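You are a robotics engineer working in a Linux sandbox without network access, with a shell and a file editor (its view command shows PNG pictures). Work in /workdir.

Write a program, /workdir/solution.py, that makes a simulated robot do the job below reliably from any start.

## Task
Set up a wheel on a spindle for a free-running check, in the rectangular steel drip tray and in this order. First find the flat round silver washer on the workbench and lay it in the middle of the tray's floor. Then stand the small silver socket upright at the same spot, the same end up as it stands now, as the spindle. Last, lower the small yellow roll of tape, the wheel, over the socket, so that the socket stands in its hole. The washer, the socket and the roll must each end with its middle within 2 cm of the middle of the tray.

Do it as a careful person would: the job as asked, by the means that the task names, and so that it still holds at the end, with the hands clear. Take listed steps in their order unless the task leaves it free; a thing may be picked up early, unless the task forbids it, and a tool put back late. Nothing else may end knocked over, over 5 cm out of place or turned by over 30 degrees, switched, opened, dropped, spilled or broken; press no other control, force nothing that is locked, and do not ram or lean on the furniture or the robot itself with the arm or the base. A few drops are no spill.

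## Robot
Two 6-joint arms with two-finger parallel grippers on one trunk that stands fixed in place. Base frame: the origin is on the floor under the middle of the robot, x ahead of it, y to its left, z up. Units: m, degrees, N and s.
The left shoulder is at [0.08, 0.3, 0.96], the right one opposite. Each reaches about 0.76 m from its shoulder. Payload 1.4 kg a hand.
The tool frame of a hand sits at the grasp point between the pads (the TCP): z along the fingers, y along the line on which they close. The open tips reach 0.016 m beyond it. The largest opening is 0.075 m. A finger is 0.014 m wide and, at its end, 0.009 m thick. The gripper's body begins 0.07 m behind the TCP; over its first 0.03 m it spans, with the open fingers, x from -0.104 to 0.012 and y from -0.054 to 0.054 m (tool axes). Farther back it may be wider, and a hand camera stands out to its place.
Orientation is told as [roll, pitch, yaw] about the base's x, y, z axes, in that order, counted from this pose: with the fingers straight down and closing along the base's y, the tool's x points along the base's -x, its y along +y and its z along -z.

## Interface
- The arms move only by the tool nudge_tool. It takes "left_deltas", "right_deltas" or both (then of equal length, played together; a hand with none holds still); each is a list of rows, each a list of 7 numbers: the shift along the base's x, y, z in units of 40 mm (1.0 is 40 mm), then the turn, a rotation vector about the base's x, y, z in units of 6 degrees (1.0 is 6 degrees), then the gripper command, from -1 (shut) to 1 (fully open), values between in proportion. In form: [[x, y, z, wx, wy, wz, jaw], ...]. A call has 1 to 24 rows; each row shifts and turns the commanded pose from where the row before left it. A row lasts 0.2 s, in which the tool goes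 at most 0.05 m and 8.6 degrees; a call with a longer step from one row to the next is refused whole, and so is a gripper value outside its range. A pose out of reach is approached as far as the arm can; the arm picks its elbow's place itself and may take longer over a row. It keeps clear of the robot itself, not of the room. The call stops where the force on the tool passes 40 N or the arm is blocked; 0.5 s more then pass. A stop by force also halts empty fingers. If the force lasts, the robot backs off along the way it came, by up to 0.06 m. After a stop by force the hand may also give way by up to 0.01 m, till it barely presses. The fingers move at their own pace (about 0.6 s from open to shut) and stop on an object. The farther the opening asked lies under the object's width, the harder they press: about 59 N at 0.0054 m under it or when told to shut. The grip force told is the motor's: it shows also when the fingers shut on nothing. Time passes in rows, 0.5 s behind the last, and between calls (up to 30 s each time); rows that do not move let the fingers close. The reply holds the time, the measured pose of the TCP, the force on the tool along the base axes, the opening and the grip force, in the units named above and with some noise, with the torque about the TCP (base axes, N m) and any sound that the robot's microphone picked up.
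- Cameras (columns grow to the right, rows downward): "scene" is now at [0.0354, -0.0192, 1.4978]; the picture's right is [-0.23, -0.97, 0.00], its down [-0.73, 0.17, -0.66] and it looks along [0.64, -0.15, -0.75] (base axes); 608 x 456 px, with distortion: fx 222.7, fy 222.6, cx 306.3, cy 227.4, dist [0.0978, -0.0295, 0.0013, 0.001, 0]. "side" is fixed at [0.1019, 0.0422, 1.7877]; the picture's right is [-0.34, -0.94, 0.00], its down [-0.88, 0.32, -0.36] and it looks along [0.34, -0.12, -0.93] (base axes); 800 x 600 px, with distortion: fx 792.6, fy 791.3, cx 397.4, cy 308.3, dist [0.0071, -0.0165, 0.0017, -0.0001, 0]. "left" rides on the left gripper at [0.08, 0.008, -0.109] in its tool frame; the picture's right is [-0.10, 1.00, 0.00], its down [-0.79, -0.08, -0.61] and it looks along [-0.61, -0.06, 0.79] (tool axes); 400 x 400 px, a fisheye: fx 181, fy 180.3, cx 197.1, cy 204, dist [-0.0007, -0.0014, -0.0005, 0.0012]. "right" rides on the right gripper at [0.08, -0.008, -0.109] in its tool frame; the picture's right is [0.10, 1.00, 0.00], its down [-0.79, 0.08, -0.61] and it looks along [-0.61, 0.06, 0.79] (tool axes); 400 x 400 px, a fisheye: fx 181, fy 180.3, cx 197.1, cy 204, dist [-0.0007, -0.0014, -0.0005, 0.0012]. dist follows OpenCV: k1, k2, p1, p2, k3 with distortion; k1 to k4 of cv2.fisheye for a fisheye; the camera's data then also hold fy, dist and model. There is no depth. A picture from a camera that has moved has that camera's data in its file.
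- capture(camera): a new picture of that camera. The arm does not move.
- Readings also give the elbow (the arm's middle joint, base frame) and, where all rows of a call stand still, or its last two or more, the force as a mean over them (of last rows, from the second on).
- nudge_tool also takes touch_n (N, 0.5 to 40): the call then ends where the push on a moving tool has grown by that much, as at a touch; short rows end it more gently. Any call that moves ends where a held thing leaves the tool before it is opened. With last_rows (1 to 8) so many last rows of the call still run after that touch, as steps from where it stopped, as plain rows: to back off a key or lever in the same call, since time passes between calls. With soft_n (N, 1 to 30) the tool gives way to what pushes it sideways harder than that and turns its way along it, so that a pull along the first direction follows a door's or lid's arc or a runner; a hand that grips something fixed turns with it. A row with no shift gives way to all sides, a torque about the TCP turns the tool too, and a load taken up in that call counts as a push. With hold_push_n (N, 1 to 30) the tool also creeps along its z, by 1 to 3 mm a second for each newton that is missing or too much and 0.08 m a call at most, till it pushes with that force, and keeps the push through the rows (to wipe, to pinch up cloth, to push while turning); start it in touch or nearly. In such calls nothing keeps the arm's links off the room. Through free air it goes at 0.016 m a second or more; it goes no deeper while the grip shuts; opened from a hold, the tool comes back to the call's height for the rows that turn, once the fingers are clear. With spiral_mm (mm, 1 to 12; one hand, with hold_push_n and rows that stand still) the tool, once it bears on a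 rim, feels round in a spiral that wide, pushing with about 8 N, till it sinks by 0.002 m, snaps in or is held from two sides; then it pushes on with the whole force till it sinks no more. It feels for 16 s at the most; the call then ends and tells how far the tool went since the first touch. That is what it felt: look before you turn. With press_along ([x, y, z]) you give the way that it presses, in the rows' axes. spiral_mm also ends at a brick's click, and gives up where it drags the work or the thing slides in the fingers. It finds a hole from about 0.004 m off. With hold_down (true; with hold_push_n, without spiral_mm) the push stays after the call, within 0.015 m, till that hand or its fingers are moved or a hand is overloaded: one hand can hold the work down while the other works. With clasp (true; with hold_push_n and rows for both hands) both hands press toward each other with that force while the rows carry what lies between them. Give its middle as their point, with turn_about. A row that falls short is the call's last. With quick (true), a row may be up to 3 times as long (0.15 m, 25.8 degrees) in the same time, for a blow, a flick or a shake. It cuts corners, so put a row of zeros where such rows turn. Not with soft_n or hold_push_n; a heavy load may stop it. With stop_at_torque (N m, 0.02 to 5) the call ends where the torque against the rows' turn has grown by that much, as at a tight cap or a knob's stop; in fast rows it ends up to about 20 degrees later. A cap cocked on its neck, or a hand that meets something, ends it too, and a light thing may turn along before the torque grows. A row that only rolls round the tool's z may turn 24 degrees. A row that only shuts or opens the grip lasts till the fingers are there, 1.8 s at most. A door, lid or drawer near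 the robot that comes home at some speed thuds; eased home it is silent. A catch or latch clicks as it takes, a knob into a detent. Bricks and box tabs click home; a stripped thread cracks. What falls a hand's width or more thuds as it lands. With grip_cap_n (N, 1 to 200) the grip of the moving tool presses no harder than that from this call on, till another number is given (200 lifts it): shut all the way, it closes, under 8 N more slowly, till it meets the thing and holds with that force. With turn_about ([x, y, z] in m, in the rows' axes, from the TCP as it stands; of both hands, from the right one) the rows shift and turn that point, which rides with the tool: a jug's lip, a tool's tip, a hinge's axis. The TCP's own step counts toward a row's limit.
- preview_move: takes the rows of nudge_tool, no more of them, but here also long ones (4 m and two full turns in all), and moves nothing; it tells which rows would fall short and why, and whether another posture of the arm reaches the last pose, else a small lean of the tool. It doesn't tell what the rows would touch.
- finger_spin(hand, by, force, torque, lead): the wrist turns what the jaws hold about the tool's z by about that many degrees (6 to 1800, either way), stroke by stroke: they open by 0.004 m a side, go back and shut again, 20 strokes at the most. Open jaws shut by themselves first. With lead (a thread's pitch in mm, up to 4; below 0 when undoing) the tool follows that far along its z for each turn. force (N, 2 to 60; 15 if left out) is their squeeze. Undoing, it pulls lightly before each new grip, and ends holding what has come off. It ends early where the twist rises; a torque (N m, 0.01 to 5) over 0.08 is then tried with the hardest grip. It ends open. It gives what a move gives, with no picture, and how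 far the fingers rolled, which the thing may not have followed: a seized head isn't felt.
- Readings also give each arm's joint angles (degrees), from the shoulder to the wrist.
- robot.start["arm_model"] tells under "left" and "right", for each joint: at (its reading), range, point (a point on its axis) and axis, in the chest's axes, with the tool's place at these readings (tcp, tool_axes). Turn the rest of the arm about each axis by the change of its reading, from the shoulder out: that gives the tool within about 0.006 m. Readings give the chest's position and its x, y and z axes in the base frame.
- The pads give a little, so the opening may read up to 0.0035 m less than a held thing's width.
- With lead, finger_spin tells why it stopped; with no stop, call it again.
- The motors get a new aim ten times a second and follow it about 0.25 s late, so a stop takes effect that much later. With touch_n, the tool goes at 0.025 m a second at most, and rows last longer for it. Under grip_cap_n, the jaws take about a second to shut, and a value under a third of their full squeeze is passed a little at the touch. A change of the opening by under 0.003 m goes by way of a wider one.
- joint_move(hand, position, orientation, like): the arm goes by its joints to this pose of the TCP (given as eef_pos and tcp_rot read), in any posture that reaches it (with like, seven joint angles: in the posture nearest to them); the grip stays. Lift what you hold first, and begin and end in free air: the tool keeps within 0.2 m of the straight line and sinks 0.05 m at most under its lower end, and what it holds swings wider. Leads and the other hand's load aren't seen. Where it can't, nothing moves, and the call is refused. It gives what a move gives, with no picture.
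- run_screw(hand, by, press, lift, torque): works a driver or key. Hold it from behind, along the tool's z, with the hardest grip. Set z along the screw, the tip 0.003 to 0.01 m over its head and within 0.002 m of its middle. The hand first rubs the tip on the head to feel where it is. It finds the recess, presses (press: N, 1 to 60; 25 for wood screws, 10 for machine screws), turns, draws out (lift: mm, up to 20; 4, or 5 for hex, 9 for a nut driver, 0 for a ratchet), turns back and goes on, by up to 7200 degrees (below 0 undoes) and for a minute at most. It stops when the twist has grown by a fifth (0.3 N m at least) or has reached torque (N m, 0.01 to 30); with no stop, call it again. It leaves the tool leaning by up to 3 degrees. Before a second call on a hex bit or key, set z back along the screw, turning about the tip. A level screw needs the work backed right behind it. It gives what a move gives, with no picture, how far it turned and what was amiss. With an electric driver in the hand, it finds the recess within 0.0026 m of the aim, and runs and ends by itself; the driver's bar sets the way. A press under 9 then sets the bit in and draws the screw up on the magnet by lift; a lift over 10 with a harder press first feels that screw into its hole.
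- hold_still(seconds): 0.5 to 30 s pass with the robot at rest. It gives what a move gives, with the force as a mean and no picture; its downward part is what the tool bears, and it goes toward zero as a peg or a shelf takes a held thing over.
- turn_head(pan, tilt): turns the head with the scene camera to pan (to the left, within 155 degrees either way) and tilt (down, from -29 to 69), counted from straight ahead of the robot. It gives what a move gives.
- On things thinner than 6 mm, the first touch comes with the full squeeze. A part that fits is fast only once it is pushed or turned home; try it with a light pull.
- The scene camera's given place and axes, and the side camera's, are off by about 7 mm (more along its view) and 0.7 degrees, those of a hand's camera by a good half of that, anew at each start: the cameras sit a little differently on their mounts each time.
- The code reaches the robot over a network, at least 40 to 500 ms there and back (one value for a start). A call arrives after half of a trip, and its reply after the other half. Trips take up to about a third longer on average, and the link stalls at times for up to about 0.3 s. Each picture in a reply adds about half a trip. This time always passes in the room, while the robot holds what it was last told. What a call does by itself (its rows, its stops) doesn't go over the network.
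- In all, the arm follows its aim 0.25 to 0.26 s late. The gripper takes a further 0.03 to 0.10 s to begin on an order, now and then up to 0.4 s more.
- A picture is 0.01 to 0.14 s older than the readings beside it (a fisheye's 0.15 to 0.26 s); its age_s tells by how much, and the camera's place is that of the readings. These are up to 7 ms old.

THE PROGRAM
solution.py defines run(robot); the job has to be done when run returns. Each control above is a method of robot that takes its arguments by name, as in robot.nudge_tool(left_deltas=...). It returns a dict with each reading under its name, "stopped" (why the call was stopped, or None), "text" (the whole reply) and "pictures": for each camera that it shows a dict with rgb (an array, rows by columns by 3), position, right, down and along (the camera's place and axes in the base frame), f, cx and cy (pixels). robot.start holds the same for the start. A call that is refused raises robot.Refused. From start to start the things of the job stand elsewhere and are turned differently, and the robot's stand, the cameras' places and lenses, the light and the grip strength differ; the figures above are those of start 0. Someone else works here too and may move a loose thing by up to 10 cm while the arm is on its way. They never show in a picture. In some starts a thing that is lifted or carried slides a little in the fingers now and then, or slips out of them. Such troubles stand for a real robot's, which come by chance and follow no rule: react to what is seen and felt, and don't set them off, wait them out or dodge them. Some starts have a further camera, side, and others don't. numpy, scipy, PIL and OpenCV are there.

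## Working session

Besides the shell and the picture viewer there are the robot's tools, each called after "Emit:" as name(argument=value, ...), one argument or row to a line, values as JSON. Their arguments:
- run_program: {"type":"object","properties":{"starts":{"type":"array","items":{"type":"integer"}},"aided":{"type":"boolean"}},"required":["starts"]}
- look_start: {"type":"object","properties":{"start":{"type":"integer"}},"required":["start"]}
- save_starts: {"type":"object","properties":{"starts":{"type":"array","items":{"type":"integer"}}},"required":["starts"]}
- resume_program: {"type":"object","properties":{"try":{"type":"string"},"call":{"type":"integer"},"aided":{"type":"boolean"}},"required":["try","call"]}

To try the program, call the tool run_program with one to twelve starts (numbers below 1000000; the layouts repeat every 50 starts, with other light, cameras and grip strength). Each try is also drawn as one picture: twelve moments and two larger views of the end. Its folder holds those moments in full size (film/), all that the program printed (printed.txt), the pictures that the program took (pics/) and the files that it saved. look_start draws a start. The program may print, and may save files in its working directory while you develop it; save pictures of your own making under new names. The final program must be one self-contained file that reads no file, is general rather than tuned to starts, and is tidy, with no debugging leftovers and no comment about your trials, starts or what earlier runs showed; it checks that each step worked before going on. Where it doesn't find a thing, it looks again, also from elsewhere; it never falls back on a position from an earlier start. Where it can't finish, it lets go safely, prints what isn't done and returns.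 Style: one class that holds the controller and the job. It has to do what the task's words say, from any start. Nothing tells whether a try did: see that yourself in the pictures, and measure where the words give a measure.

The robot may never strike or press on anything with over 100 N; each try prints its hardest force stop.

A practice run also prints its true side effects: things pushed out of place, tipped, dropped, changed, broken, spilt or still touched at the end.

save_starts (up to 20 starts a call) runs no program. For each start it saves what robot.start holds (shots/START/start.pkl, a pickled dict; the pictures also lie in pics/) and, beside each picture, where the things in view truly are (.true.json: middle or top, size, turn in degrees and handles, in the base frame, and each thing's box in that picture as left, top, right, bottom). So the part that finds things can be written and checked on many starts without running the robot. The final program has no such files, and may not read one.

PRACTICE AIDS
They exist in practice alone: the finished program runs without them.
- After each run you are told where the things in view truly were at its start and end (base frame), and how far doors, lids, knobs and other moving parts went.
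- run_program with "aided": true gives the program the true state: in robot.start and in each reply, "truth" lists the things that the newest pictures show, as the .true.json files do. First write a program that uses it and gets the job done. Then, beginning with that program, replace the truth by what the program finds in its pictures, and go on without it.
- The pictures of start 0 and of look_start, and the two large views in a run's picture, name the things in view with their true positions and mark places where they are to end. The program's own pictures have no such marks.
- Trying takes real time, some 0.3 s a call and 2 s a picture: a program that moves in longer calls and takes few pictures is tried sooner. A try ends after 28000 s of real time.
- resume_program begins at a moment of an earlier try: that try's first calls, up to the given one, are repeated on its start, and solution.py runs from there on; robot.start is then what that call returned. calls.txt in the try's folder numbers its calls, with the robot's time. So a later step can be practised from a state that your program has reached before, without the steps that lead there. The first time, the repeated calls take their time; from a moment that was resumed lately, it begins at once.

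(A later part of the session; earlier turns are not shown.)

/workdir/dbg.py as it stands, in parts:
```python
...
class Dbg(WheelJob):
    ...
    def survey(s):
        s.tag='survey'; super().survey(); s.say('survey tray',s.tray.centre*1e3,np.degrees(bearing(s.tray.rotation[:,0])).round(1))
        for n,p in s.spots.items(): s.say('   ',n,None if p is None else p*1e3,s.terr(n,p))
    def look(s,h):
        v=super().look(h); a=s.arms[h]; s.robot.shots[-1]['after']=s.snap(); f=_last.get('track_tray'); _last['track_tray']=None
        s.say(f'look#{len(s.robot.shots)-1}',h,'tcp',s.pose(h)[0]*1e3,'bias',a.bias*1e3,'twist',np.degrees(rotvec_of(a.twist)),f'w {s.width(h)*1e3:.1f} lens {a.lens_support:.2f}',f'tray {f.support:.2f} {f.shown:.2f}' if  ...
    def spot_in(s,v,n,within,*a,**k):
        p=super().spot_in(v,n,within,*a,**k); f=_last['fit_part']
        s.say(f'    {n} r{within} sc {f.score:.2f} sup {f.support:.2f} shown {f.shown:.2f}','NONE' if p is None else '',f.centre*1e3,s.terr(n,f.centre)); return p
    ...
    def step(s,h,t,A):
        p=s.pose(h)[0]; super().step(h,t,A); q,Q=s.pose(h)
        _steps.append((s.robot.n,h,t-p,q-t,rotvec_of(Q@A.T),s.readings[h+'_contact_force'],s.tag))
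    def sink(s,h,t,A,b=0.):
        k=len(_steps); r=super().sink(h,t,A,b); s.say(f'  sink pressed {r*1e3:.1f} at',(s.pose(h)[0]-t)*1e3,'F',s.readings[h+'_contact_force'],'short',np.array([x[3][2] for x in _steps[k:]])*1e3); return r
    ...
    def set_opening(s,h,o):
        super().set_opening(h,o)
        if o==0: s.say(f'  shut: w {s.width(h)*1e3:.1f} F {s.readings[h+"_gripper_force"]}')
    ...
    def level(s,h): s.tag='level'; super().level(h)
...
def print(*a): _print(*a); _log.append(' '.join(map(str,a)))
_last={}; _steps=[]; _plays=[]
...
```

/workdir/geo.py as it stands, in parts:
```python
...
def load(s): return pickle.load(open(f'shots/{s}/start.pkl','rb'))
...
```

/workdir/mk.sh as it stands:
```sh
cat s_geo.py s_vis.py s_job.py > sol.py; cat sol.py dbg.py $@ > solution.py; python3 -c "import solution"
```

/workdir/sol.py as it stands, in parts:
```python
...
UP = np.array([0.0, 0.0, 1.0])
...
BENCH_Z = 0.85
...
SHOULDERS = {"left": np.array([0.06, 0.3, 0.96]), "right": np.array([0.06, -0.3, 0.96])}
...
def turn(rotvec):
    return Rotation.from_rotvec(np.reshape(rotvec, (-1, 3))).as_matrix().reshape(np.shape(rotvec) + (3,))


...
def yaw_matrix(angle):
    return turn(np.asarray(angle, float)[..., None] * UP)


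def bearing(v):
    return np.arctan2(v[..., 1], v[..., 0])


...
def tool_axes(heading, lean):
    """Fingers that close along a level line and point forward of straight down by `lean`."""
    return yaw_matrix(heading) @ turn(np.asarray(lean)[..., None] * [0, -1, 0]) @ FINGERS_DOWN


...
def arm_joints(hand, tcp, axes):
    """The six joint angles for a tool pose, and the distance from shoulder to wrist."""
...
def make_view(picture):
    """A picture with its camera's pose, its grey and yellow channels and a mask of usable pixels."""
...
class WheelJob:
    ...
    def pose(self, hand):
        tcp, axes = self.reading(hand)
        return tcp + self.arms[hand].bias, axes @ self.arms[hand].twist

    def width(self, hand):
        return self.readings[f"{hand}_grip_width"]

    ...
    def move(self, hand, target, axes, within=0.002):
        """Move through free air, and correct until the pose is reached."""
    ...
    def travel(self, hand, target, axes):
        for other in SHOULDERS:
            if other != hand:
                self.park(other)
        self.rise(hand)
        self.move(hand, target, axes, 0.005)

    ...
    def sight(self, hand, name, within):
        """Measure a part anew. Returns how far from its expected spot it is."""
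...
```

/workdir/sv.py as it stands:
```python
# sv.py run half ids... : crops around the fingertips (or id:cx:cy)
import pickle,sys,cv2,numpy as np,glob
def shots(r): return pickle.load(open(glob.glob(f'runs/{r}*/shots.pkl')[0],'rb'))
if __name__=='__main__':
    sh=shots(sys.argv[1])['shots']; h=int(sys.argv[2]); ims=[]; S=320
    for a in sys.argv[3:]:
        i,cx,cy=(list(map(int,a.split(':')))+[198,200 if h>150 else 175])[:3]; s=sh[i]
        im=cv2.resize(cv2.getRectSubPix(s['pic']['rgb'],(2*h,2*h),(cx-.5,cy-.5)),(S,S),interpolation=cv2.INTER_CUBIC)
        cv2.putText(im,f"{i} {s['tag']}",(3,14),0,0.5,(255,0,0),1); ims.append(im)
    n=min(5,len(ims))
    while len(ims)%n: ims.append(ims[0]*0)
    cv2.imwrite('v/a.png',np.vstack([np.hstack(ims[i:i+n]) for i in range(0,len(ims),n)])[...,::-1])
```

View /workdir/v/a.png

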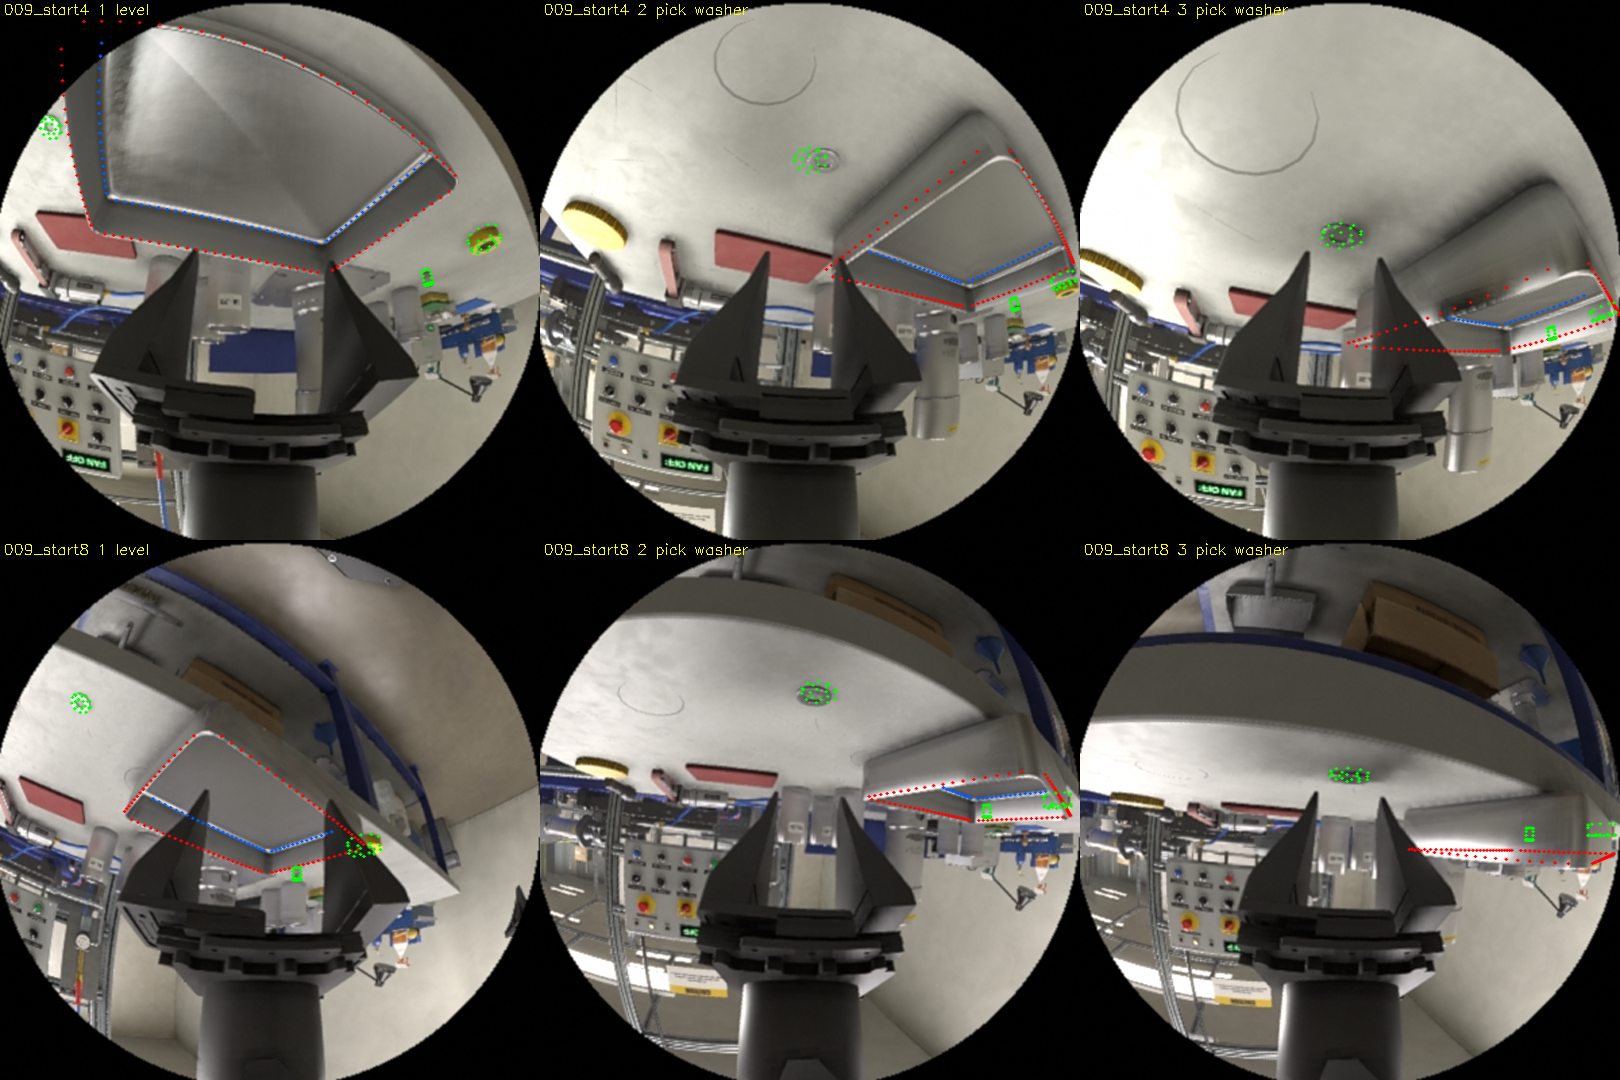

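```bash
cd /workdir && sed -n 49,80p runs/009_start6/log.txt | cut -c1-150; echo ==3; grep -n "" runs/009_start3/log.txt | sed -n 24,100p | cut -c1-140 | grep -v "r0.04\|r0.012 sc" | grep -B7 -A3 Setback; echo ==1; grep "route\|Setb\|sink" runs/009_start1/log.txt | cut -c1-150
```

```text
[ 62  80.8] route washer right lean 48 head 33 11 tray
[ 65  85.2] look#14 right tcp [ 664.9 -277.7  937.3] bias [ 2.8  1.2  2.9] twist [-0.2 -0.9  1.8] w 37.9 lens 0.78 tray 0.81 0.52
[ 65  85.2]     washer r0.04 sc 0.61 sup 0.83 shown 1.00  [ 672.8 -269.9  850.0] err [ 1.4  1.2  0.3] tilt 0
[ 68  88.8] look#15 right tcp [ 668.6 -274.2  879.9] bias [ 2.8  1.2  2.9] twist [-0.2 -0.9  1.8] w 37.8 lens 0.78 
[ 68  88.8]     washer r0.012 sc 0.64 sup 0.73 shown 1.00  [ 676.0 -267.5  850.1] err [ 4.6  3.6  0.3] tilt 0
[ 77 100.6]   sink pressed 5.9 at [ 1.1  0.1  3.4] F [3.8, -1.6, 4.0] short [ 1.1  2.8  0.1  2.8  3.1]
[ 77 100.6]   touch: bias z by -3.5
[ 78 100.6] look#16 right tcp [ 671.2 -271.2  862.8] bias [ 2.8  1.2 -0.6] twist [-0.2 -0.9  1.8] w 37.8 lens 0.78 
[ 78 100.6]     washer r0.012 sc 0.55 sup 0.55 shown 1.00  [ 659.6 -277.0  849.7] err [-10.2  -0.5  -0.0] tilt 0
Setback: the washer lies elsewhere, so the move is planned anew.
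[ 79 102.7] route washer right lean 48 head 32 11 tray
[ 84 108.2] look#17 right tcp [ 658.1 -284.1  941.3] bias [ 8.6 -2.4  2.4] twist [-0.2 -1.1  1.8] w 38.2 lens 0.78 tray 0.78 0.53
[ 84 108.2]     washer r0.04 sc 0.57 sup 0.86 shown 1.00  [ 679.2 -276.6  850.0] err [ 0.8  1.5  0.2] tilt 0
Setback: the washer lies elsewhere, so the move is planned anew.
[ 84 108.2] route washer right lean 48 head 32 11 tray
[ 87 112.0] look#18 right tcp [ 675.6 -284.3  944.9] bias [10.9 -4.2  2.9] twist [-0.2 -1.0  1.7] w 38.2 lens 0.78 tray 0.82 0.50
[ 87 112.0]     washer r0.04 sc 0.63 sup 0.85 shown 1.00  [ 680.3 -275.7  850.0] err [ 1.9  2.4  0.3] tilt 0
[ 89 114.8] look#19 right tcp [ 676.6 -278.0  878.1] bias [10.9 -4.2  2.9] twist [-0.2 -1.0  1.7] w 38.2 lens 0.78 
[ 89 114.8]     washer r0.012 sc 0.60 sup 0.70 shown 1.00  [ 683.3 -274.0  850.1] err [ 4.9  4.1  0.4] tilt 0
[ 93 120.2]   sink pressed 7.7 at [ 0.8 -0.4  2.4] F [-1.3, -1.8, 8.5] short [-3.9  2.7  2.2  2.8]
[ 93 120.2]   touch: bias z by -2.5
[ 94 120.2] look#20 right tcp [ 678.2 -278.2  862.8] bias [10.9 -4.2  0.4] twist [-0.2 -1.0  1.7] w 38.2 lens 0.78 
[ 94 120.2]     washer r0.012 sc 0.57 sup 0.52 shown 1.00  [ 669.4 -282.3  849.8] err [-9.1 -4.2  0.0] tilt 0
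Setback: the washer lies elsewhere, so the move is planned anew.
[ 95 122.3] route washer right lean 48 head 32 11 tray
[ 99 126.5] look#21 right tcp [ 661.1 -281.9  941.2] bias [10.1 -2.9  2.3] twist [-0.3 -0.9  1.7] w 38.2 lens 0.78 tray 0.80 0.53
[ 99 126.5]     washer r0.04 sc 0.66 sup 0.89 shown 1.00  [ 680.3 -276.9  850.0] err [ 1.8  1.2  0.3] tilt 0
[101 129.1] look#22 right tcp [ 671.8 -281.0  882.7] bias [10.1 -2.9  2.3] twist [-0.3 -0.9  1.7] w 38.2 lens 0.78 
[101 129.1]     washer r0.012 sc 0.62 sup 0.75 shown 1.00  [ 679.7 -276.0  850.0] err [ 1.3  2.1  0.3] tilt 0
[110 140.9]   sink pressed 6.2 at [ 2.7 -0.4  3.0] F [3.3, -0.8, 3.4] short [ 3.6 -0.9  1.1  3.8  2.4]
[110 140.9]   touch: bias z by -3.1
[111 140.9] look#23 right tcp [ 676.4 -280.1  862.8] bias [10.1 -2.9 -0.8] twist [-0.3 -0.9  1.7] w 38.2 lens 0.78 
==3
49:[ 76 108.9]     held sc 0.31 sup 0.77 off [ 9.1 -0.0 18.4] tilt [ 0.2  0.1] err [-0.5  0.8  0.5] tilt 0
50:[ 76 108.9] route socket left lean 40 head -26 -16 tray
51:[ 78 113.1] look#17 left tcp [543.4 -51.9 954.1] bias [15.8 -1.8 -2.1] twist [-1.8 -0.3 -0.3] w 16.9 lens 0.79 tray 0.86 0.60
52:[ 78 113.1]     held sc 0.18 sup 0.61 off [ 9.1 -0.0 18.4] tilt [ 0.1  0.2] err [ 1.5  0.1  1.2] tilt 0
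54:[ 81 117.0] look#18 left tcp [539.3 -51.4 890.4] bias [15.8 -1.8 -2.1] twist [-1.8 -0.3 -0.3] w 16.9 lens 0.79 
55:[ 81 117.0]     held sc 0.39 sup 0.81 off [  9.1   0.0  18.3] tilt [-0.2  0.2] err [ 1.2 -1.4  2.5] tilt 0
56:[ 83 119.8]   sink pressed 5.1 at [ 0.8 -0.5  9.4] F [-0.4, 1.0, 0.1] short [ 1.7  5.1]
57:Setback: the socket did not come down on its place.
58:[ 84 121.2] route socket left lean 40 head -26 -16 tray
59:[ 85 121.2] look#19 left tcp [539.5 -51.2 940.9] bias [14.6 -1.3 -3.2] twist [-1.8 -0.4 -0.1] w 16.9 lens 0.79 tray 0.86 0.70
60:[ 85 121.2]     held sc 0.17 sup 0.53 off [  9.1   0.0  18.3] tilt [ 0.2  0.3] err [-0.4 -0.4  1.1] tilt 1
--
79:[110 152.9]     held sc 0.60 sup 0.71 off [  5.2   0.0  15.6] tilt [-0.8 -0.7] err [ 0.4  0.1  0.5] tilt 0
80:[110 152.9] route tape left lean 40 head -7 -16 tray
81:[112 157.3] look#27 left tcp [539.6 -49.2 945.2] bias [14.7 -0.9 -2.3] twist [-1.7 -0.5 -0.1] w 59.8 lens 0.79 tray 0.84 0.59
82:[112 157.3]     held sc 0.53 sup 0.64 off [  5.8   0.0  15.1] tilt [-0.4 -1.0] err [-1.9  0.7  2.3] tilt 0
84:[116 162.3] look#28 left tcp [539.3 -51.5 908.8] bias [14.2 -1.2 -3.8] twist [-1.7 -0.3  0.1] w 60.0 lens 0.79 tray 0.86 0.56
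85:[116 162.3]     held sc 0.45 sup 0.57 off [  5.8   0.0  15.2] tilt [-0.6 -0.4] err [-1.2  0.4  1.9] tilt 0
86:[118 165.6]   sink pressed 6.0 at [ 0.8 -0.7 28.3] F [0.1, -0.5, 1.7] short [ 0.8  6.0]
87:Setback: the tape did not come down on its place.
88:[119 167.1] route tape left lean 40 head -7 -16 tray
89:[120 167.1] look#29 left tcp [539.7 -51.4 939.8] bias [14.2 -1.9 -2.8] twist [-1.8 -0.4  0.0] w 60.0 lens 0.79 tray 0.85 0.60
90:[120 167.1]     held sc 0.54 sup 0.70 off [  6.3   0.0  17.3] tilt [ 0.1  0.6] err [-0.8  0.1  0.1] tilt 1
==1
[  6   9.1] route washer right lean 20 head -22 19 tray
[  8  17.8] route washer right lean 20 head -22 19 tray
Setback: the washer lies elsewhere, so the move is planned anew.
[ 14  28.3] route washer right lean 20 head -33 19 tray
[ 26  43.1]   sink pressed 5.6 at [ 0.9 -0.1  4.2] F [-2.6, 0.9, 5.1] short [ 0.3  0.8  2.8  2.8]
[ 35  54.1]   sink pressed 5.7 at [-1.6  0.8  0.1] F [-3.8, 1.6, 6.0] short [ 3.7 -1.6 -0.2  2.9  2.8]
[ 39  57.6] route washer right lean 20 head -32 19 tray
[ 48  72.0]   sink pressed 7.6 at [ 2.4  1.1  1.2] F [-0.7, 0.6, 2.9] short [-3.9  1.9  2.8  2.9]
[ 53  76.4] route socket left lean 20 head -15 -34 RELAY [ 420.0   60.0  850.0]
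[ 57  88.9] route socket left lean 20 head -15 -34 RELAY [ 420.0   60.0  850.0]
[ 68 105.0]   sink pressed 0.0 at [-0.2 -0.2 -2.8] F [0.7, -0.2, 1.5] short [-0.8 -2.6 -2.3 -2.8]
[ 72 108.6] route socket left lean 20 head -16 -34 RELAY [ 420.0   60.0  850.0]
[ 83 124.5]   sink pressed 5.9 at [-0.4 -0.9 -0.5] F [2.8, -2.0, 6.1] short [ 0.4 -1.7  0.2  2.9  3.0]
[ 88 128.9] route socket right lean 28 head 45 19 tray
[100 152.4]   sink pressed 0.0 at [-1.6 -0.5 -2.0] F [-4.0, -3.6, 0.4] short [ 1.4  1.1 -3.5 -2.0]
[104 156.1] route socket right lean 28 head 45 19 tray
[114 170.9]   sink pressed 5.6 at [ 2.6  0.7 -0.4] F [2.0, 0.9, 5.9] short [-1.7 -0.3  0.7  2.5  3.1]
[119 175.5] route tape left lean 28 head -22 -30 RELAY [ 420.0   90.0  850.0]
[130 196.7]   sink pressed 0.0 at [-0.9 -0.4 -2.3] F [-3.6, 2.0, 1.8] short [ 1.7  0.4 -2.0 -2.4]
[134 200.2] route tape left lean 28 head -23 -30 RELAY [ 420.0   90.0  850.0]
[142 211.3]   sink pressed 6.5 at [-0.5  0.1  6.6] F [-0.3, 0.1, 7.3] short [-0.3  3.4  3.1]
[147 215.8] route tape right lean 32 head 47 9 tray
[163 243.1]   sink pressed 0.0 at [ 0.5  1.4 -0.1] F [0.5, 0.3, 3.2] short [ 1.7  3.7  0.9 -0.6 -0.2]
[167 247.8] route tape right lean 32 head 47 9 tray
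[179 265.0]   sink pressed 5.9 at [ 2.4 -0.2  0.6] F [0.4, 1.1, 5.2] short [ 0.0  0.7 -1.3 -1.2 -2.7  0.8  2.7  3.2]
```

```bash
cd /workdir && cat > fr.py <<'E'
import sys,glob,pickle,numpy as np
import sol as S
np.set_printoptions(precision=2,suppress=True,linewidth=200,floatmode='fixed')
def series(run,hand):
    P=[p for p in pickle.load(open(run+'/shots.pkl','rb'))['plays'] if p[1]==hand]
    if not P: return None
    c,C=P[0][3]; c=c.copy(); out=[]
    for n,h,rows,b,a,F,T,stop,tag in P:
        path=[]
        for r in rows:
            c=c+r[:3]; C=S.turn(r[3:])@C; path.append(S.arm_joints(hand,c,C)[0])
        qa,st=S.arm_joints(hand,*a); qb=S.arm_joints(hand,*b)[0]
        out.append(dict(n=n,cmd=path[-1],path=np.array(path),qa=qa,qb=qb,F=np.array(F),T=np.array(T),tag=tag,c=c,C=C,a=a,b=b,stretch=st,rows=rows))
    return out
if __name__=='__main__':
    o=series(glob.glob('runs/'+sys.argv[1])[0],sys.argv[2])
    for d in o[:int(sys.argv[3])]:
        print(d['n'],'moved',np.degrees(d['qa']-d['qb']),'e',np.degrees(d['cmd']-d['qa']),'mm',((d['c']-d['a'][0])*1e3).round(0),'F',d['F'])
E
python3 fr.py 009_start3 left 48
```

```text
1 moved [ -0.10  -2.29 -10.09  12.18  -0.00  -0.00] e [ 0.10 -0.39 -0.79  0.61  0.00  0.00] mm [1.00 1.00 6.00] F [-0.40 -0.20 -2.80]
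2 moved [ 54.85 -21.46  15.64 -13.89   0.09  -0.25] e [ 0.05  0.47 -0.64 -0.22 -0.14 -0.15] mm [2.00 3.00 1.00] F [-2.40 -3.80 -2.50]
59 moved [-90.72  32.74 -38.54   2.10  -0.20  -0.02] e [-0.16  0.54 -0.36  0.46 -0.01  0.32] mm [-1.00 -1.00 -3.00] F [-7.60  6.40 -4.30]
61 moved [-0.05  0.17 -0.19  0.11 -0.02  0.04] e [-0.11  0.37 -0.17  0.34  0.01  0.28] mm [-1.00 -0.00 -2.00] F [-4.50  4.50 -2.30]
62 moved [ 22.89 -18.96  38.79 -33.90  -9.63   9.97] e [ 0.15 -1.12  0.99 -0.48 -0.32  0.58] mm [-2.00  1.00  3.00] F [ 5.30 -1.30  0.90]
64 moved [-0.27  1.23  7.52 -9.63  0.38  0.21] e [ 0.26  0.64  0.48 -0.51 -0.26  0.45] mm [-1.00  2.00 -7.00] F [-0.40  0.40  1.50]
66 moved [-0.20  0.56  1.20 -1.63  0.40 -0.06] e [-0.08  0.43  0.35 -0.24  0.06  0.20] mm [-2.00  0.00 -5.00] F [-1.00  0.60  2.10]
67 moved [-0.02 -0.05 -0.11  0.27 -0.03  0.08] e [-0.13 -0.69 -0.34  0.04  0.21 -0.06] mm [ 2.00 -1.00  7.00] F [ 2.60  0.20 -1.30]
68 moved [-0.09 -0.25 -0.37 -0.04  0.24 -0.40] e [-0.08 -0.62 -0.30  0.09  0.13  0.09] mm [ 2.00 -1.00  6.00] F [4.20 0.50 0.20]
69 moved [ 0.08  0.80  0.95 -1.94 -0.08  0.03] e [-0.03  0.60  0.57 -0.22  0.02  0.24] mm [-3.00  1.00 -8.00] F [-0.40 -0.40  2.40]
70 moved [ 0.00  1.00  1.01 -1.18  0.01  0.27] e [-0.08  0.35  0.68 -0.73  0.00  0.08] mm [-2.00 -0.00 -5.00] F [ 0.00 -0.70  1.00]
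71 moved [-0.02  0.61  1.66 -2.57 -0.04 -0.06] e [-0.10  0.64  0.16 -0.32  0.02 -0.06] mm [-1.00 -1.00 -5.00] F [1.80 0.30 2.00]
72 moved [-0.02  0.76 -0.03 -0.83 -0.00 -0.03] e [-0.10  0.48  0.68 -0.69  0.08 -0.14] mm [-2.00 -0.00 -6.00] F [-0.70 -0.50  1.40]
74 moved [-0.00 -0.03  0.09 -0.16 -0.02 -0.02] e [-0.10  0.51  0.59 -0.53  0.09 -0.12] mm [-2.00 -0.00 -6.00] F [ 0.90 -0.40  2.60]
75 moved [  0.02  -5.11 -10.17  15.83  -0.16   0.01] e [-0.11 -0.78 -0.37 -0.10  0.25 -0.13] mm [ 2.00 -1.00  8.00] F [-1.20  0.10 -3.50]
77 moved [-25.41  32.62 -54.47  22.43  21.97 -27.45] e [-0.09  0.15  0.62 -0.53  0.25 -0.18] mm [-0.00 -0.00 -4.00] F [-5.90  6.30 -3.00]
79 moved [ -0.15  -0.93  17.08 -15.13   0.17  -0.44] e [-0.12 -1.02  0.27 -0.47  0.17 -0.31] mm [ 1.00 -2.00  9.00] F [ 6.70 -4.60  0.20]
80 moved [-0.02 -0.31 -0.48  0.09 -0.16 -0.23] e [-0.13 -1.32 -0.04 -0.53  0.17 -0.21] mm [ 2.00 -3.00 14.00] F [ 0.80  0.50 -2.10]
82 moved [ 0.04 -0.49  2.28 -2.20  0.06  0.06] e [-0.18 -0.90 -0.10 -0.26  0.23 -0.12] mm [ 1.00 -3.00 10.00] F [-0.20  0.80 -1.10]
83 moved [ 0.02  0.06 -0.10 -0.33 -0.14  0.03] e [-0.25  0.43 -0.26 -0.42  0.39 -0.10] mm [ 1.00 -2.00 -2.00] F [-0.40  1.00  0.10]
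84 moved [  0.00  -0.10 -12.72  13.06   0.07   0.02] e [-0.25 -0.99 -0.20 -0.25  0.33 -0.12] mm [ 0.00 -2.00 12.00] F [-0.30  1.20 -1.60]
86 moved [-0.08  0.21  9.37 -9.69 -0.02 -0.03] e [-0.24  0.42  0.62 -0.61  0.48 -0.38] mm [-1.00 -1.00 -7.00] F [ 1.90 -1.00  1.30]
87 moved [ 0.01  0.27  0.85 -0.64  0.12 -0.19] e [-0.21  0.34  0.53 -0.31  0.48 -0.32] mm [-2.00  0.00 -6.00] F [ 0.70 -0.40  1.60]
89 moved [-0.00 -0.01  1.76 -1.75  0.00 -0.00] e [-0.19  0.66  0.10 -0.22  0.46 -0.20] mm [-1.00 -0.00 -7.00] F [-0.30 -0.30  2.00]
90 moved [ 0.04  0.62  0.30 -0.50 -0.02  0.00] e [-0.21  0.42  0.26 -0.45  0.47 -0.13] mm [-1.00 -1.00 -5.00] F [-2.70  1.40  0.80]
91 moved [-0.10  0.02  0.44 -1.34  0.28 -0.00] e [-0.15  0.44  0.81 -0.31  0.21 -0.07] mm [-3.00  1.00 -9.00] F [ 2.50 -1.40  3.30]
92 moved [ 0.12 -0.17  0.67 -1.06 -0.02  0.00] e [-0.12  0.62  0.52  1.21 -0.06  0.00] mm [ -7.00   4.00 -12.00] F [-1.40  2.10  1.30]
93 moved [-0.14 -0.13  0.03  0.45  0.06 -0.04] e [ 0.02  0.48 -0.25  1.77 -0.11  0.04] mm [-5.00  4.00 -7.00] F [-8.00  6.40 -1.00]
95 moved [ 0.20  0.01 -0.18 -0.03 -0.25  0.05] e [-0.18  0.47 -0.08  1.79  0.14 -0.00] mm [-6.00  3.00 -8.00] F [-0.70  0.70 -0.40]
96 moved [ -0.05  -0.48 -14.79  16.38   0.08   0.06] e [-0.13 -0.61 -0.12  0.08  0.07 -0.06] mm [-1.00 -1.00  7.00] F [ 1.60 -1.70 -0.80]
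98 moved [ 0.02 -0.12  0.29 -0.20 -0.10  0.02] e [-0.15 -0.49 -0.41  0.28  0.17 -0.08] mm [-0.00 -1.00  7.00] F [ 3.20 -3.60 -0.40]
99 moved [ 33.44 -47.44  66.90 -21.66 -15.08  18.51] e [ 0.11 -0.98  0.45  0.35 -0.15  0.17] mm [-3.00  1.00  3.00] F [-0.90 -0.50 -1.70]
101 moved [ -0.52   3.38   8.85 -11.03   0.49   0.15] e [-0.43  0.31  0.16  0.07  0.41  0.10] mm [-2.00 -1.00 -3.00] F [ 0.30 -0.10  1.30]
103 moved [-0.97  0.31  0.84 -1.46  0.89 -0.37] e [-0.23  0.31  0.49 -0.52  0.27  0.04] mm [-1.00 -1.00 -4.00] F [1.00 0.50 1.90]
104 moved [ 0.25  1.40  1.19 -2.89 -0.20  0.11] e [-0.16  0.17  0.80 -0.75  0.23  0.07] mm [-2.00 -0.00 -4.00] F [-1.10  0.30  2.10]
105 moved [ 0.00  0.99  1.70 -2.69 -0.00  0.00] e [-0.26  0.21  0.42 -0.27  0.35  0.03] mm [-2.00 -0.00 -3.00] F [0.20 1.10 2.20]
106 moved [-0.09  0.82  0.45 -1.27 -0.01  0.01] e [-0.25  0.28  0.74 -0.68  0.44 -0.00] mm [-3.00 -0.00 -5.00] F [ 0.50 -0.80  3.00]
108 moved [-0.08  0.03  0.05 -0.18  0.15 -0.06] e [-0.17  0.25  0.70 -0.50  0.28  0.06] mm [-3.00  0.00 -5.00] F [-2.00  1.20  3.20]
109 moved [  0.01  -7.22 -10.71  17.93  -0.07   0.08] e [-0.18 -0.69 -0.92  0.80  0.35 -0.02] mm [ 2.00 -0.00  8.00] F [ 0.20  0.00 -2.70]
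111 moved [-31.98  48.62 -71.15  24.57  13.77 -17.85] e [-0.25  1.29 -2.29  1.41  0.53 -0.21] mm [ 1.00 -2.00 -1.00] F [-1.30  1.60 -0.70]
113 moved [-0.12 -0.03  6.30 -6.51  0.33 -0.73] e [-0.27 -0.67  0.52 -0.53  0.30 -0.12] mm [-1.00 -2.00  4.00] F [ 3.70 -2.10  1.10]
114 moved [-0.05  0.09  1.74 -1.07  0.01  0.00] e [-0.23 -1.29  0.83 -1.08 -0.00  0.02] mm [-0.00 -3.00  9.00] F [ 2.60 -1.40 -1.10]
115 moved [ 0.09 -0.33  0.43 -0.77 -0.41  0.16] e [-0.22 -1.54  0.68 -0.85  0.15 -0.06] mm [ 0.00 -3.00 13.00] F [ 2.90 -2.30 -0.20]
117 moved [ 0.04 -0.80  3.68 -3.75 -0.01 -0.06] e [-0.25 -1.03 -0.15 -0.12  0.43 -0.34] mm [ 1.00 -2.00 11.00] F [ 6.10 -4.70 -0.20]
118 moved [-0.07  0.21  0.40 -0.73  0.29 -0.24] e [-0.22  0.25  0.78 -0.68  0.29 -0.27] mm [-2.00 -1.00 -6.00] F [ 0.10 -0.50  1.70]
119 moved [ 0.06 -0.13 -9.28  9.72 -0.07  0.12] e [-0.28  0.15 -0.97  0.43  0.36 -0.39] mm [ 0.00 -3.00  4.00] F [-2.90  2.60 -0.90]
121 moved [-0.03  0.00  5.17 -4.90 -0.14 -0.02] e [-0.27  0.15  0.03 -0.16  0.19 -0.32] mm [-1.00 -2.00 -1.00] F [ 3.10 -2.80  1.60]
123 moved [-0.03 -0.02  2.50 -2.00  0.12 -0.07] e [-0.01  0.27 -0.58 -0.06 -0.05 -0.22] mm [ 2.00 -2.00  1.00] F [ 5.60 -3.50  1.50]
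```

```bash
cd /workdir && cat > fr2.py <<'E'
from fr import *
import matplotlib
E
cat > fr2.py <<'E'
from fr import *
for run in sorted(glob.glob('runs/00[89]_*')):
  for hand in S.SHOULDERS:
    o=series(run,hand)
    if not o or len(o)<25: continue
    txt=''
    for j in (0,1,2,3,4):
        D=[]
        for d in o:
            mv=np.degrees(d['qa']-d['qb']); 
            if abs(mv[j])>(0.1 if j in(0,4) else 0.25) and np.abs(mv).max()<25 and abs(d['F'][2])<3.5 and d['a'][0][2]>0.873:
                r=np.hypot(*(d['a'][0]-S.SHOULDERS[hand])[:2])
                D.append((np.sign(mv[j]),r-0.5,np.degrees(d['cmd'][j]-d['qa'][j])))
        D=np.array(D); 
        if len(D)<8: txt+=' |'+' '*22; continue
        A=np.c_[np.ones(len(D)),D[:,0],D[:,1],D[:,0]*D[:,1]]
        A=np.vstack([A,[0,0,.05,0],[0,0,0,.05]]); y=np.r_[D[:,2],0,0]
        x=np.linalg.lstsq(A,y,rcond=None)[0]; res=(A@x-y)[:-2]
        txt+=f' | c{x[0]:5.2f} b{x[1]:5.2f} br{x[3]:5.1f} s{res.std():4.2f}'
    print(run[5:],hand[0],txt)
E
python3 fr2.py
```

```text
008_start0 l  | c 0.10 b 0.07 br -0.2 s0.09 | c-0.22 b 0.82 br  1.2 s0.34 | c 0.39 b 0.50 br  1.0 s0.48 | c-0.32 b 0.46 br  1.2 s0.46 | c 0.10 b 0.01 br -0.4 s0.18
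008_start10 l  | c 0.13 b 0.08 br -0.1 s0.07 | c-0.07 b 0.67 br -0.6 s0.16 | c-0.11 b 0.63 br  2.9 s0.28 | c 0.08 b 0.57 br  3.4 s0.27 | c-0.16 b 0.13 br -0.0 s0.10
008_start10 r  |                       | c 0.19 b 0.79 br  0.4 s0.18 | c-0.48 b 0.54 br  1.2 s0.28 | c 0.12 b 0.49 br  1.0 s0.28 |                      
008_start15 l  | c-0.04 b 0.16 br -1.8 s0.12 | c-0.26 b 0.67 br -0.3 s0.23 | c 0.29 b 0.44 br  1.7 s0.44 | c-0.29 b 0.42 br  1.9 s0.31 | c 0.01 b 0.15 br  1.0 s0.14
008_start15 r  | c-0.47 b 0.23 br  1.3 s0.08 | c-0.24 b 0.51 br -0.7 s0.20 | c-0.46 b 0.77 br  2.5 s0.26 | c 0.41 b 0.81 br  4.8 s0.29 |                      
008_start19 l  | c-0.10 b 0.03 br -0.0 s0.10 | c-0.37 b 0.72 br  1.1 s0.27 | c 0.03 b 0.71 br  0.9 s0.32 | c-0.09 b 0.36 br  1.0 s0.29 | c-0.03 b 0.10 br -0.5 s0.17
008_start19 r  | c 0.02 b 0.25 br  1.3 s0.09 | c-0.56 b 0.74 br  3.4 s0.19 | c-0.12 b 0.16 br -5.3 s0.33 | c 0.23 b 0.30 br -1.7 s0.24 | c 0.11 b 0.25 br  0.2 s0.18
009_start1 l  | c-0.46 b 0.02 br -1.1 s0.09 | c 0.04 b 0.58 br  0.6 s0.20 | c-0.64 b 0.68 br  2.9 s0.44 | c 0.15 b 0.31 br  0.4 s0.31 | c 0.18 b 0.09 br  0.4 s0.25
009_start1 r  | c 0.13 b 0.12 br  0.1 s0.15 | c-0.27 b 0.82 br  2.6 s0.23 | c-0.36 b 0.37 br -1.0 s0.35 | c 0.23 b 0.29 br -1.4 s0.27 | c 0.09 b 0.08 br -0.5 s0.16
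009_start3 l  | c-0.12 b-0.02 br  0.1 s0.15 | c-0.22 b 0.64 br  1.4 s0.20 | c-0.10 b 0.46 br -1.2 s0.38 | c 0.12 b 0.50 br  0.1 s0.46 | c 0.20 b-0.01 br  0.3 s0.16
009_start3 r  |                       | c 0.16 b 0.78 br -1.9 s0.16 | c-0.56 b 0.32 br  5.0 s0.26 | c 0.49 b 0.26 br  4.6 s0.26 |                      
009_start4 r  |                       | c-0.20 b 0.67 br  3.6 s0.45 | c 0.18 b 1.18 br  4.3 s0.32 | c-0.12 b 0.31 br -3.8 s0.40 | c-0.18 b 0.36 br  0.7 s0.24
009_start6 r  | c 0.05 b 0.12 br  1.1 s0.22 | c-0.10 b 0.73 br  1.3 s0.45 | c 0.30 b 0.66 br -4.4 s0.61 | c-0.02 b 0.59 br -2.5 s0.46 | c-0.15 b 0.45 br -1.8 s0.35
009_start7 l  | c-0.00 b 0.16 br -0.2 s0.12 | c-0.01 b 0.77 br  1.1 s0.19 | c 0.07 b 0.31 br -3.5 s0.39 | c-0.43 b 0.32 br -3.0 s0.33 | c 0.14 b 0.06 br  0.6 s0.15
009_start7 r  | c-0.18 b 0.05 br -0.1 s0.15 | c 0.05 b 0.56 br  0.0 s0.29 | c-0.04 b 0.28 br -2.0 s0.60 | c 0.10 b 0.23 br -0.9 s0.47 | c 0.11 b 0.06 br -0.1 s0.17
009_start8 r  | c 0.03 b 0.17 br  3.5 s0.18 | c 0.02 b 0.68 br -0.5 s0.17 | c-0.34 b 0.48 br  0.5 s0.28 | c 0.18 b 0.35 br  5.1 s0.29 | c-0.08 b 0.18 br  5.2 s0.27
```

```bash
cd /workdir && python3 - <<'E'
from ov import *
ims=[]
for r in ('009_start5','009_start2'):
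    s=shots(r)['shots'][0]; v=S.make_view(s['pic'])
    im=cv2.resize(s['pic']['rgb'][60:380,100:520],None,fx=1.9,fy=1.9,interpolation=cv2.INTER_CUBIC); ims.append(im)
    print([ (t['name'],t.get('box')) for t in s['truth'] if t['name']=='washer'])
cv2.imwrite('v/a.png',np.hstack(ims)[...,::-1])
E
```

```text
[('washer', None)]
[('washer', None)]
```

View /workdir/v/a.png

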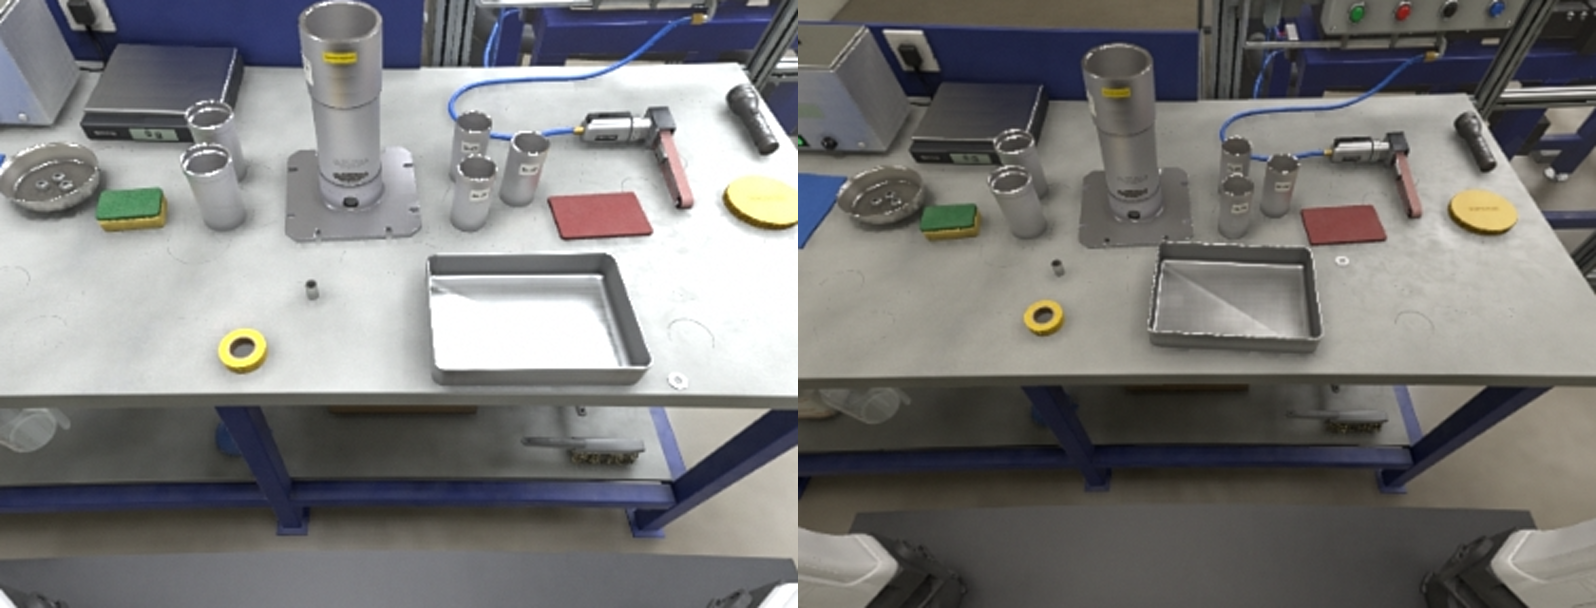

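```bash
cd /workdir && cat > x_wash.py <<'E'

class Exp(Dbg):
    def run(s):
        s.survey(); h='right'; s.level(h); n='washer'
        HEEL=np.array([.007,0,.016]); arm=s.arms[h]
        for lean,off in [(28,2),(28,-3),(28,5),(28,-6),(28,8),(16,2),(16,-4),(16,7),(40,1),(40,-3),(40,-6),(40,5),(28,-9),(28,11)]:
          try:
            hd=bearing(s.spots[n]-SHOULDERS[h])-0.1; A=tool_axes(hd,np.radians(lean)); fw=yaw_matrix(hd)[:,0]
            over=lambda z:s.spots[n]+z*UP-A@HEEL-off*1e-3*fw
            s.set_opening(h,.038); s.travel(h,over(.06),A); s.sight(h,n,.04); s1=s.spots[n].copy()
            s.move(h,over(.012),A); s.sink(h,over(0),A,.014)
            s.tag=f'L{lean} o{off}'
            v=s.look(h); t,B=s.pose(h); heel=t+B@HEEL; dz=heel[2]-BENCH_Z
            arm.bias=arm.bias-dz*UP; v=dict(v,position=v['position']-dz*UP); heel[2]=BENCH_Z
            p=s.spot_in(v,n,.015); f=_last['fit_part']; rel=(f.centre-heel)@yaw_matrix(hd); rel1=(s1-heel)@yaw_matrix(hd)
            s.set_opening(h,.014); w=s.width(h); g=s.readings[h+'_gripper_force']
            s.step(h,t+.03*UP,A); s.look(h); w2=s.width(h)
            tr=[x for x in s.robot.truth if x['name']=='washer']
            print(f'L{lean} off {off} tray {v["tray_seen"]} dz {dz*1e3:.1f} rel',rel[:2]*1e3,'by hover',rel1[:2]*1e3,f'w {w*1e3:.1f} {w2*1e3:.1f} F {g}',tr and (tr[0]['centre'],tr[0]['tilt']))
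            s.sink(h,t,A,.0); s.set_opening(h,.038)
          except RuntimeError as e: print(e); break
Dbg=Exp
E
sh mk.sh x_wash.py
```

```text
(no output)
```

Emit:
run_program(
  starts=[0,57],
  aided=true,
)

```text
start 0: the program ran to its end; ended at 185 s after 156 calls; force stops 0; side effects: none; picture: runs/010_start0/film.png
truly, at the start (base frame, m): washer middle [0.5, -0.319, 0.851], turned 8.0 degrees; drip tray top [0.472, -0.105, 0.854], turned 83.0 degrees; socket middle [0.573, 0.161, 0.864], turned 10.0 degrees; insulating tape middle [0.457, 0.182, 0.859], turned -55.0 degrees; drip tray middle [0.472, -0.105, 0.875], turned 83.0 degrees; sponge middle [0.69, 0.37, 0.866]; filter bowl middle [0.69, 0.225, 0.91], turned -90.0 degrees; metal sleeve middle [0.69, -0.185, 0.905], turned -78.0 degrees; scouring pad middle [0.695, -0.405, 0.855]; filter bowl middle [0.8, 0.24, 0.91], turned -90.0 degrees; steel parts dish middle [0.75, 0.51, 0.871], turned -90.0 degrees; metal sleeve middle [0.75, -0.275, 0.905], turned -88.0 degrees
truly, at the end (base frame, m): washer middle [0.491, -0.288, 0.851], turned -79.0 degrees; drip tray top [0.472, -0.105, 0.854], turned 83.0 degrees; socket middle [0.573, 0.161, 0.864], turned 10.0 degrees; insulating tape middle [0.457, 0.182, 0.859], turned -55.0 degrees; drip tray middle [0.472, -0.105, 0.875], turned 83.0 degrees; metal sleeve middle [0.69, -0.185, 0.905], turned -78.0 degrees; scouring pad middle [0.695, -0.405, 0.855]; metal sleeve middle [0.75, -0.275, 0.905], turned -88.0 degrees; metal sleeve middle [0.805, -0.19, 0.905], turned -98.0 degrees; filter housing middle [0.755, 0.015, 0.995], turned -86.0 degrees; sander trigger middle [0.901, -0.443, 0.902], turned to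 -0.0 degrees (shut 0.0, open 6.0); belt sander middle [0.819, -0.482, 0.868], turned -90.0 degrees
truly, parts that move: sander trigger turns from 0 (shut) to 6 (open) degrees: -0 at the start, -0 to -0 on the way, -0 at the end
L28 off 2 tray True dz 0.7 rel [-1.1  0.4] by hover [ 2.5  1.2] w 21.8 21.8 F 58.4 ([0.496, -0.32, 0.87], 2)
L28 off -3 tray True dz 0.7 rel [-4.2 -1.8] by hover [-1.1 -0.7] w 13.9 13.9 F 0.1 ([0.491, -0.318, 0.851], 0)
L28 off 5 tray True dz 0.3 rel [ 4.7  0.5] by hover [ 5.2  0.7] w 13.7 13.7 F 0.0 ([0.504, -0.318, 0.851], 0)
L28 off -6 tray True dz 0.3 rel [-6.7 -1.4] by hover [-6.8  0.3] w 14.0 13.5 F 1.2 ([0.498, -0.316, 0.851], 0)
L28 off 8 tray True dz 0.6 rel [ 8.8 -0.4] by hover [ 9.4 -0.3] w 13.6 13.6 F 0.0 ([0.539, -0.312, 0.851], 0)
L16 off 2 tray False dz -0.0 rel [ 1.8  1.3] by hover [ 3.2  0.2] w 21.8 22.4 F 49.3 ([0.538, -0.314, 0.876], 3)
L16 off -4 tray False dz -1.4 rel [-4.7  0.5] by hover [-4.4  0.1] w 14.2 14.2 F 0.1 ([0.491, -0.297, 0.851], 0)
L16 off 7 tray True dz -0.3 rel [ 9.8 -3.2] by hover [ 8.8 -2.9] w 21.8 21.8 F 58.3 ([0.487, -0.295, 0.871], 2)
the right arm stopped: stopped in row 3 (right hand): the held thing left the tool; the commanded pose is now the measured one
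calls 156 time 185.4

start 57: the program ran to its end; ended at 69 s after 46 calls; force stops 0; side effects: washer on the floor; washer was dropped, not set down; picture: runs/010_start57/film.png
truly, at the start (base frame, m): washer middle [0.377, -0.21, 0.851], turned 59.0 degrees; drip tray top [0.516, 0.028, 0.854], turned -90.0 degrees; socket middle [0.609, 0.345, 0.864], turned -9.0 degrees; insulating tape middle [0.498, 0.245, 0.859], turned -8.0 degrees; drip tray middle [0.516, 0.028, 0.875], turned -90.0 degrees; scouring pad middle [0.695, -0.255, 0.855]; filter bowl middle [0.69, 0.375, 0.91], turned -90.0 degrees; sponge middle [0.69, 0.52, 0.866]; filter housing middle [0.755, 0.165, 0.995], turned -86.0 degrees; metal sleeve middle [0.75, -0.125, 0.905], turned -88.0 degrees; metal sleeve middle [0.69, -0.035, 0.905], turned -78.0 degrees; dust cap middle [0.72, -0.53, 0.858], turned -90.0 degrees; filter bowl middle [0.8, 0.39, 0.91], turned -90.0 degrees
truly, at the end (base frame, m): washer middle [0.202, -0.207, 0.001], turned 169.0 degrees; drip tray top [0.516, 0.028, 0.854], turned -90.0 degrees; socket middle [0.609, 0.345, 0.864], turned -9.0 degrees; insulating tape middle [0.498, 0.245, 0.859], turned -8.0 degrees; drip tray middle [0.516, 0.028, 0.875], turned -90.0 degrees; scouring pad middle [0.695, -0.255, 0.855]; metal sleeve middle [0.69, -0.035, 0.905], turned -78.0 degrees; metal sleeve middle [0.75, -0.125, 0.905], turned -88.0 degrees
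L28 off 2 tray False dz 2.0 rel [-0.3  1.6] by hover [ 3.0 -0.7] w 22.2 22.2 F 43.5 ([0.372, -0.213, 0.875], 3)
L28 off -3 tray False dz -0.4 rel [-2.2  1.4] by hover [-2.2  0.2] w 14.4 13.8 F 2.3 ([0.202, -0.207, 0.001], 180)
the washer is not where it was expected
calls 46 time 68.3
```

```bash
cd /workdir && cat > x_wash.py <<'E'

class Exp(Dbg):
    def shut(s,h,cap,jaw=-1.0):
        s.readings=s.robot.nudge_tool(**{h+'_deltas':[[0,0,0,0,0,0,jaw]]},grip_cap_n=cap); s.arms[h].opening=0.0
        return f'{s.width(h)*1e3:.1f}/{s.readings[h+"_gripper_force"]}'
    def run(s):
        s.survey(); h='right'; s.level(h); n='washer'
        HEEL=np.array([.007,0,.016]); arm=s.arms[h]
        for lean,off in [(28,2),(28,-3),(28,6),(28,-5),(28,9),(28,-2),(28,7),(40,1),(40,-2),(40,4),(40,-4),(40,6),(16,-2),(16,10),(16,-5),(16,13)]:
          try:
            hd=bearing(s.spots[n]-SHOULDERS[h])-0.1; A=tool_axes(hd,np.radians(lean)); fw=yaw_matrix(hd)[:,0]
            over=lambda z:s.spots[n]+z*UP-A@HEEL-off*1e-3*fw
            s.set_opening(h,.034); s.travel(h,over(.06),A); s.sight(h,n,.04); s1=s.spots[n].copy()
            s.move(h,over(.012),A); s.sink(h,over(0),A,.014)
            s.tag=f'L{lean} o{off}'
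            v=s.look(h); t,B=s.pose(h); heel=t+B@HEEL; dz=heel[2]-BENCH_Z
            arm.bias=arm.bias-dz*UP; v=dict(v,position=v['position']-dz*UP); heel[2]=BENCH_Z
            p=s.spot_in(v,n,.02); f=_last['fit_part']; rel=(f.centre-heel)@yaw_matrix(hd); rel1=(s1-heel)@yaw_matrix(hd)
            t0=s.readings['time']; w=s.shut(h,3); t1=s.readings['time']; w1=s.shut(h,3); w2=s.shut(h,12)
            s.step(h,t+.02*UP,A); s.look(h); w3=s.width(h)
            tr=[x for x in s.robot.truth if x['name']=='washer']
            print(f'L{lean} off {off} tray {v["tray_seen"]} dz {dz*1e3:.1f} rel',rel[:2]*1e3,'hover',rel1[:2]*1e3,f'w {w} {t1-t0:.1f}s {w1} {w2} {w3*1e3:.1f}',tr and (tr[0]['centre'],tr[0]['tilt']))
            s.sink(h,t+.001*UP,A,.0); s.set_opening(h,.034)
          except RuntimeError as e: print(e)
Dbg=Exp
E
sh mk.sh x_wash.py
```

```text
(no output)
```

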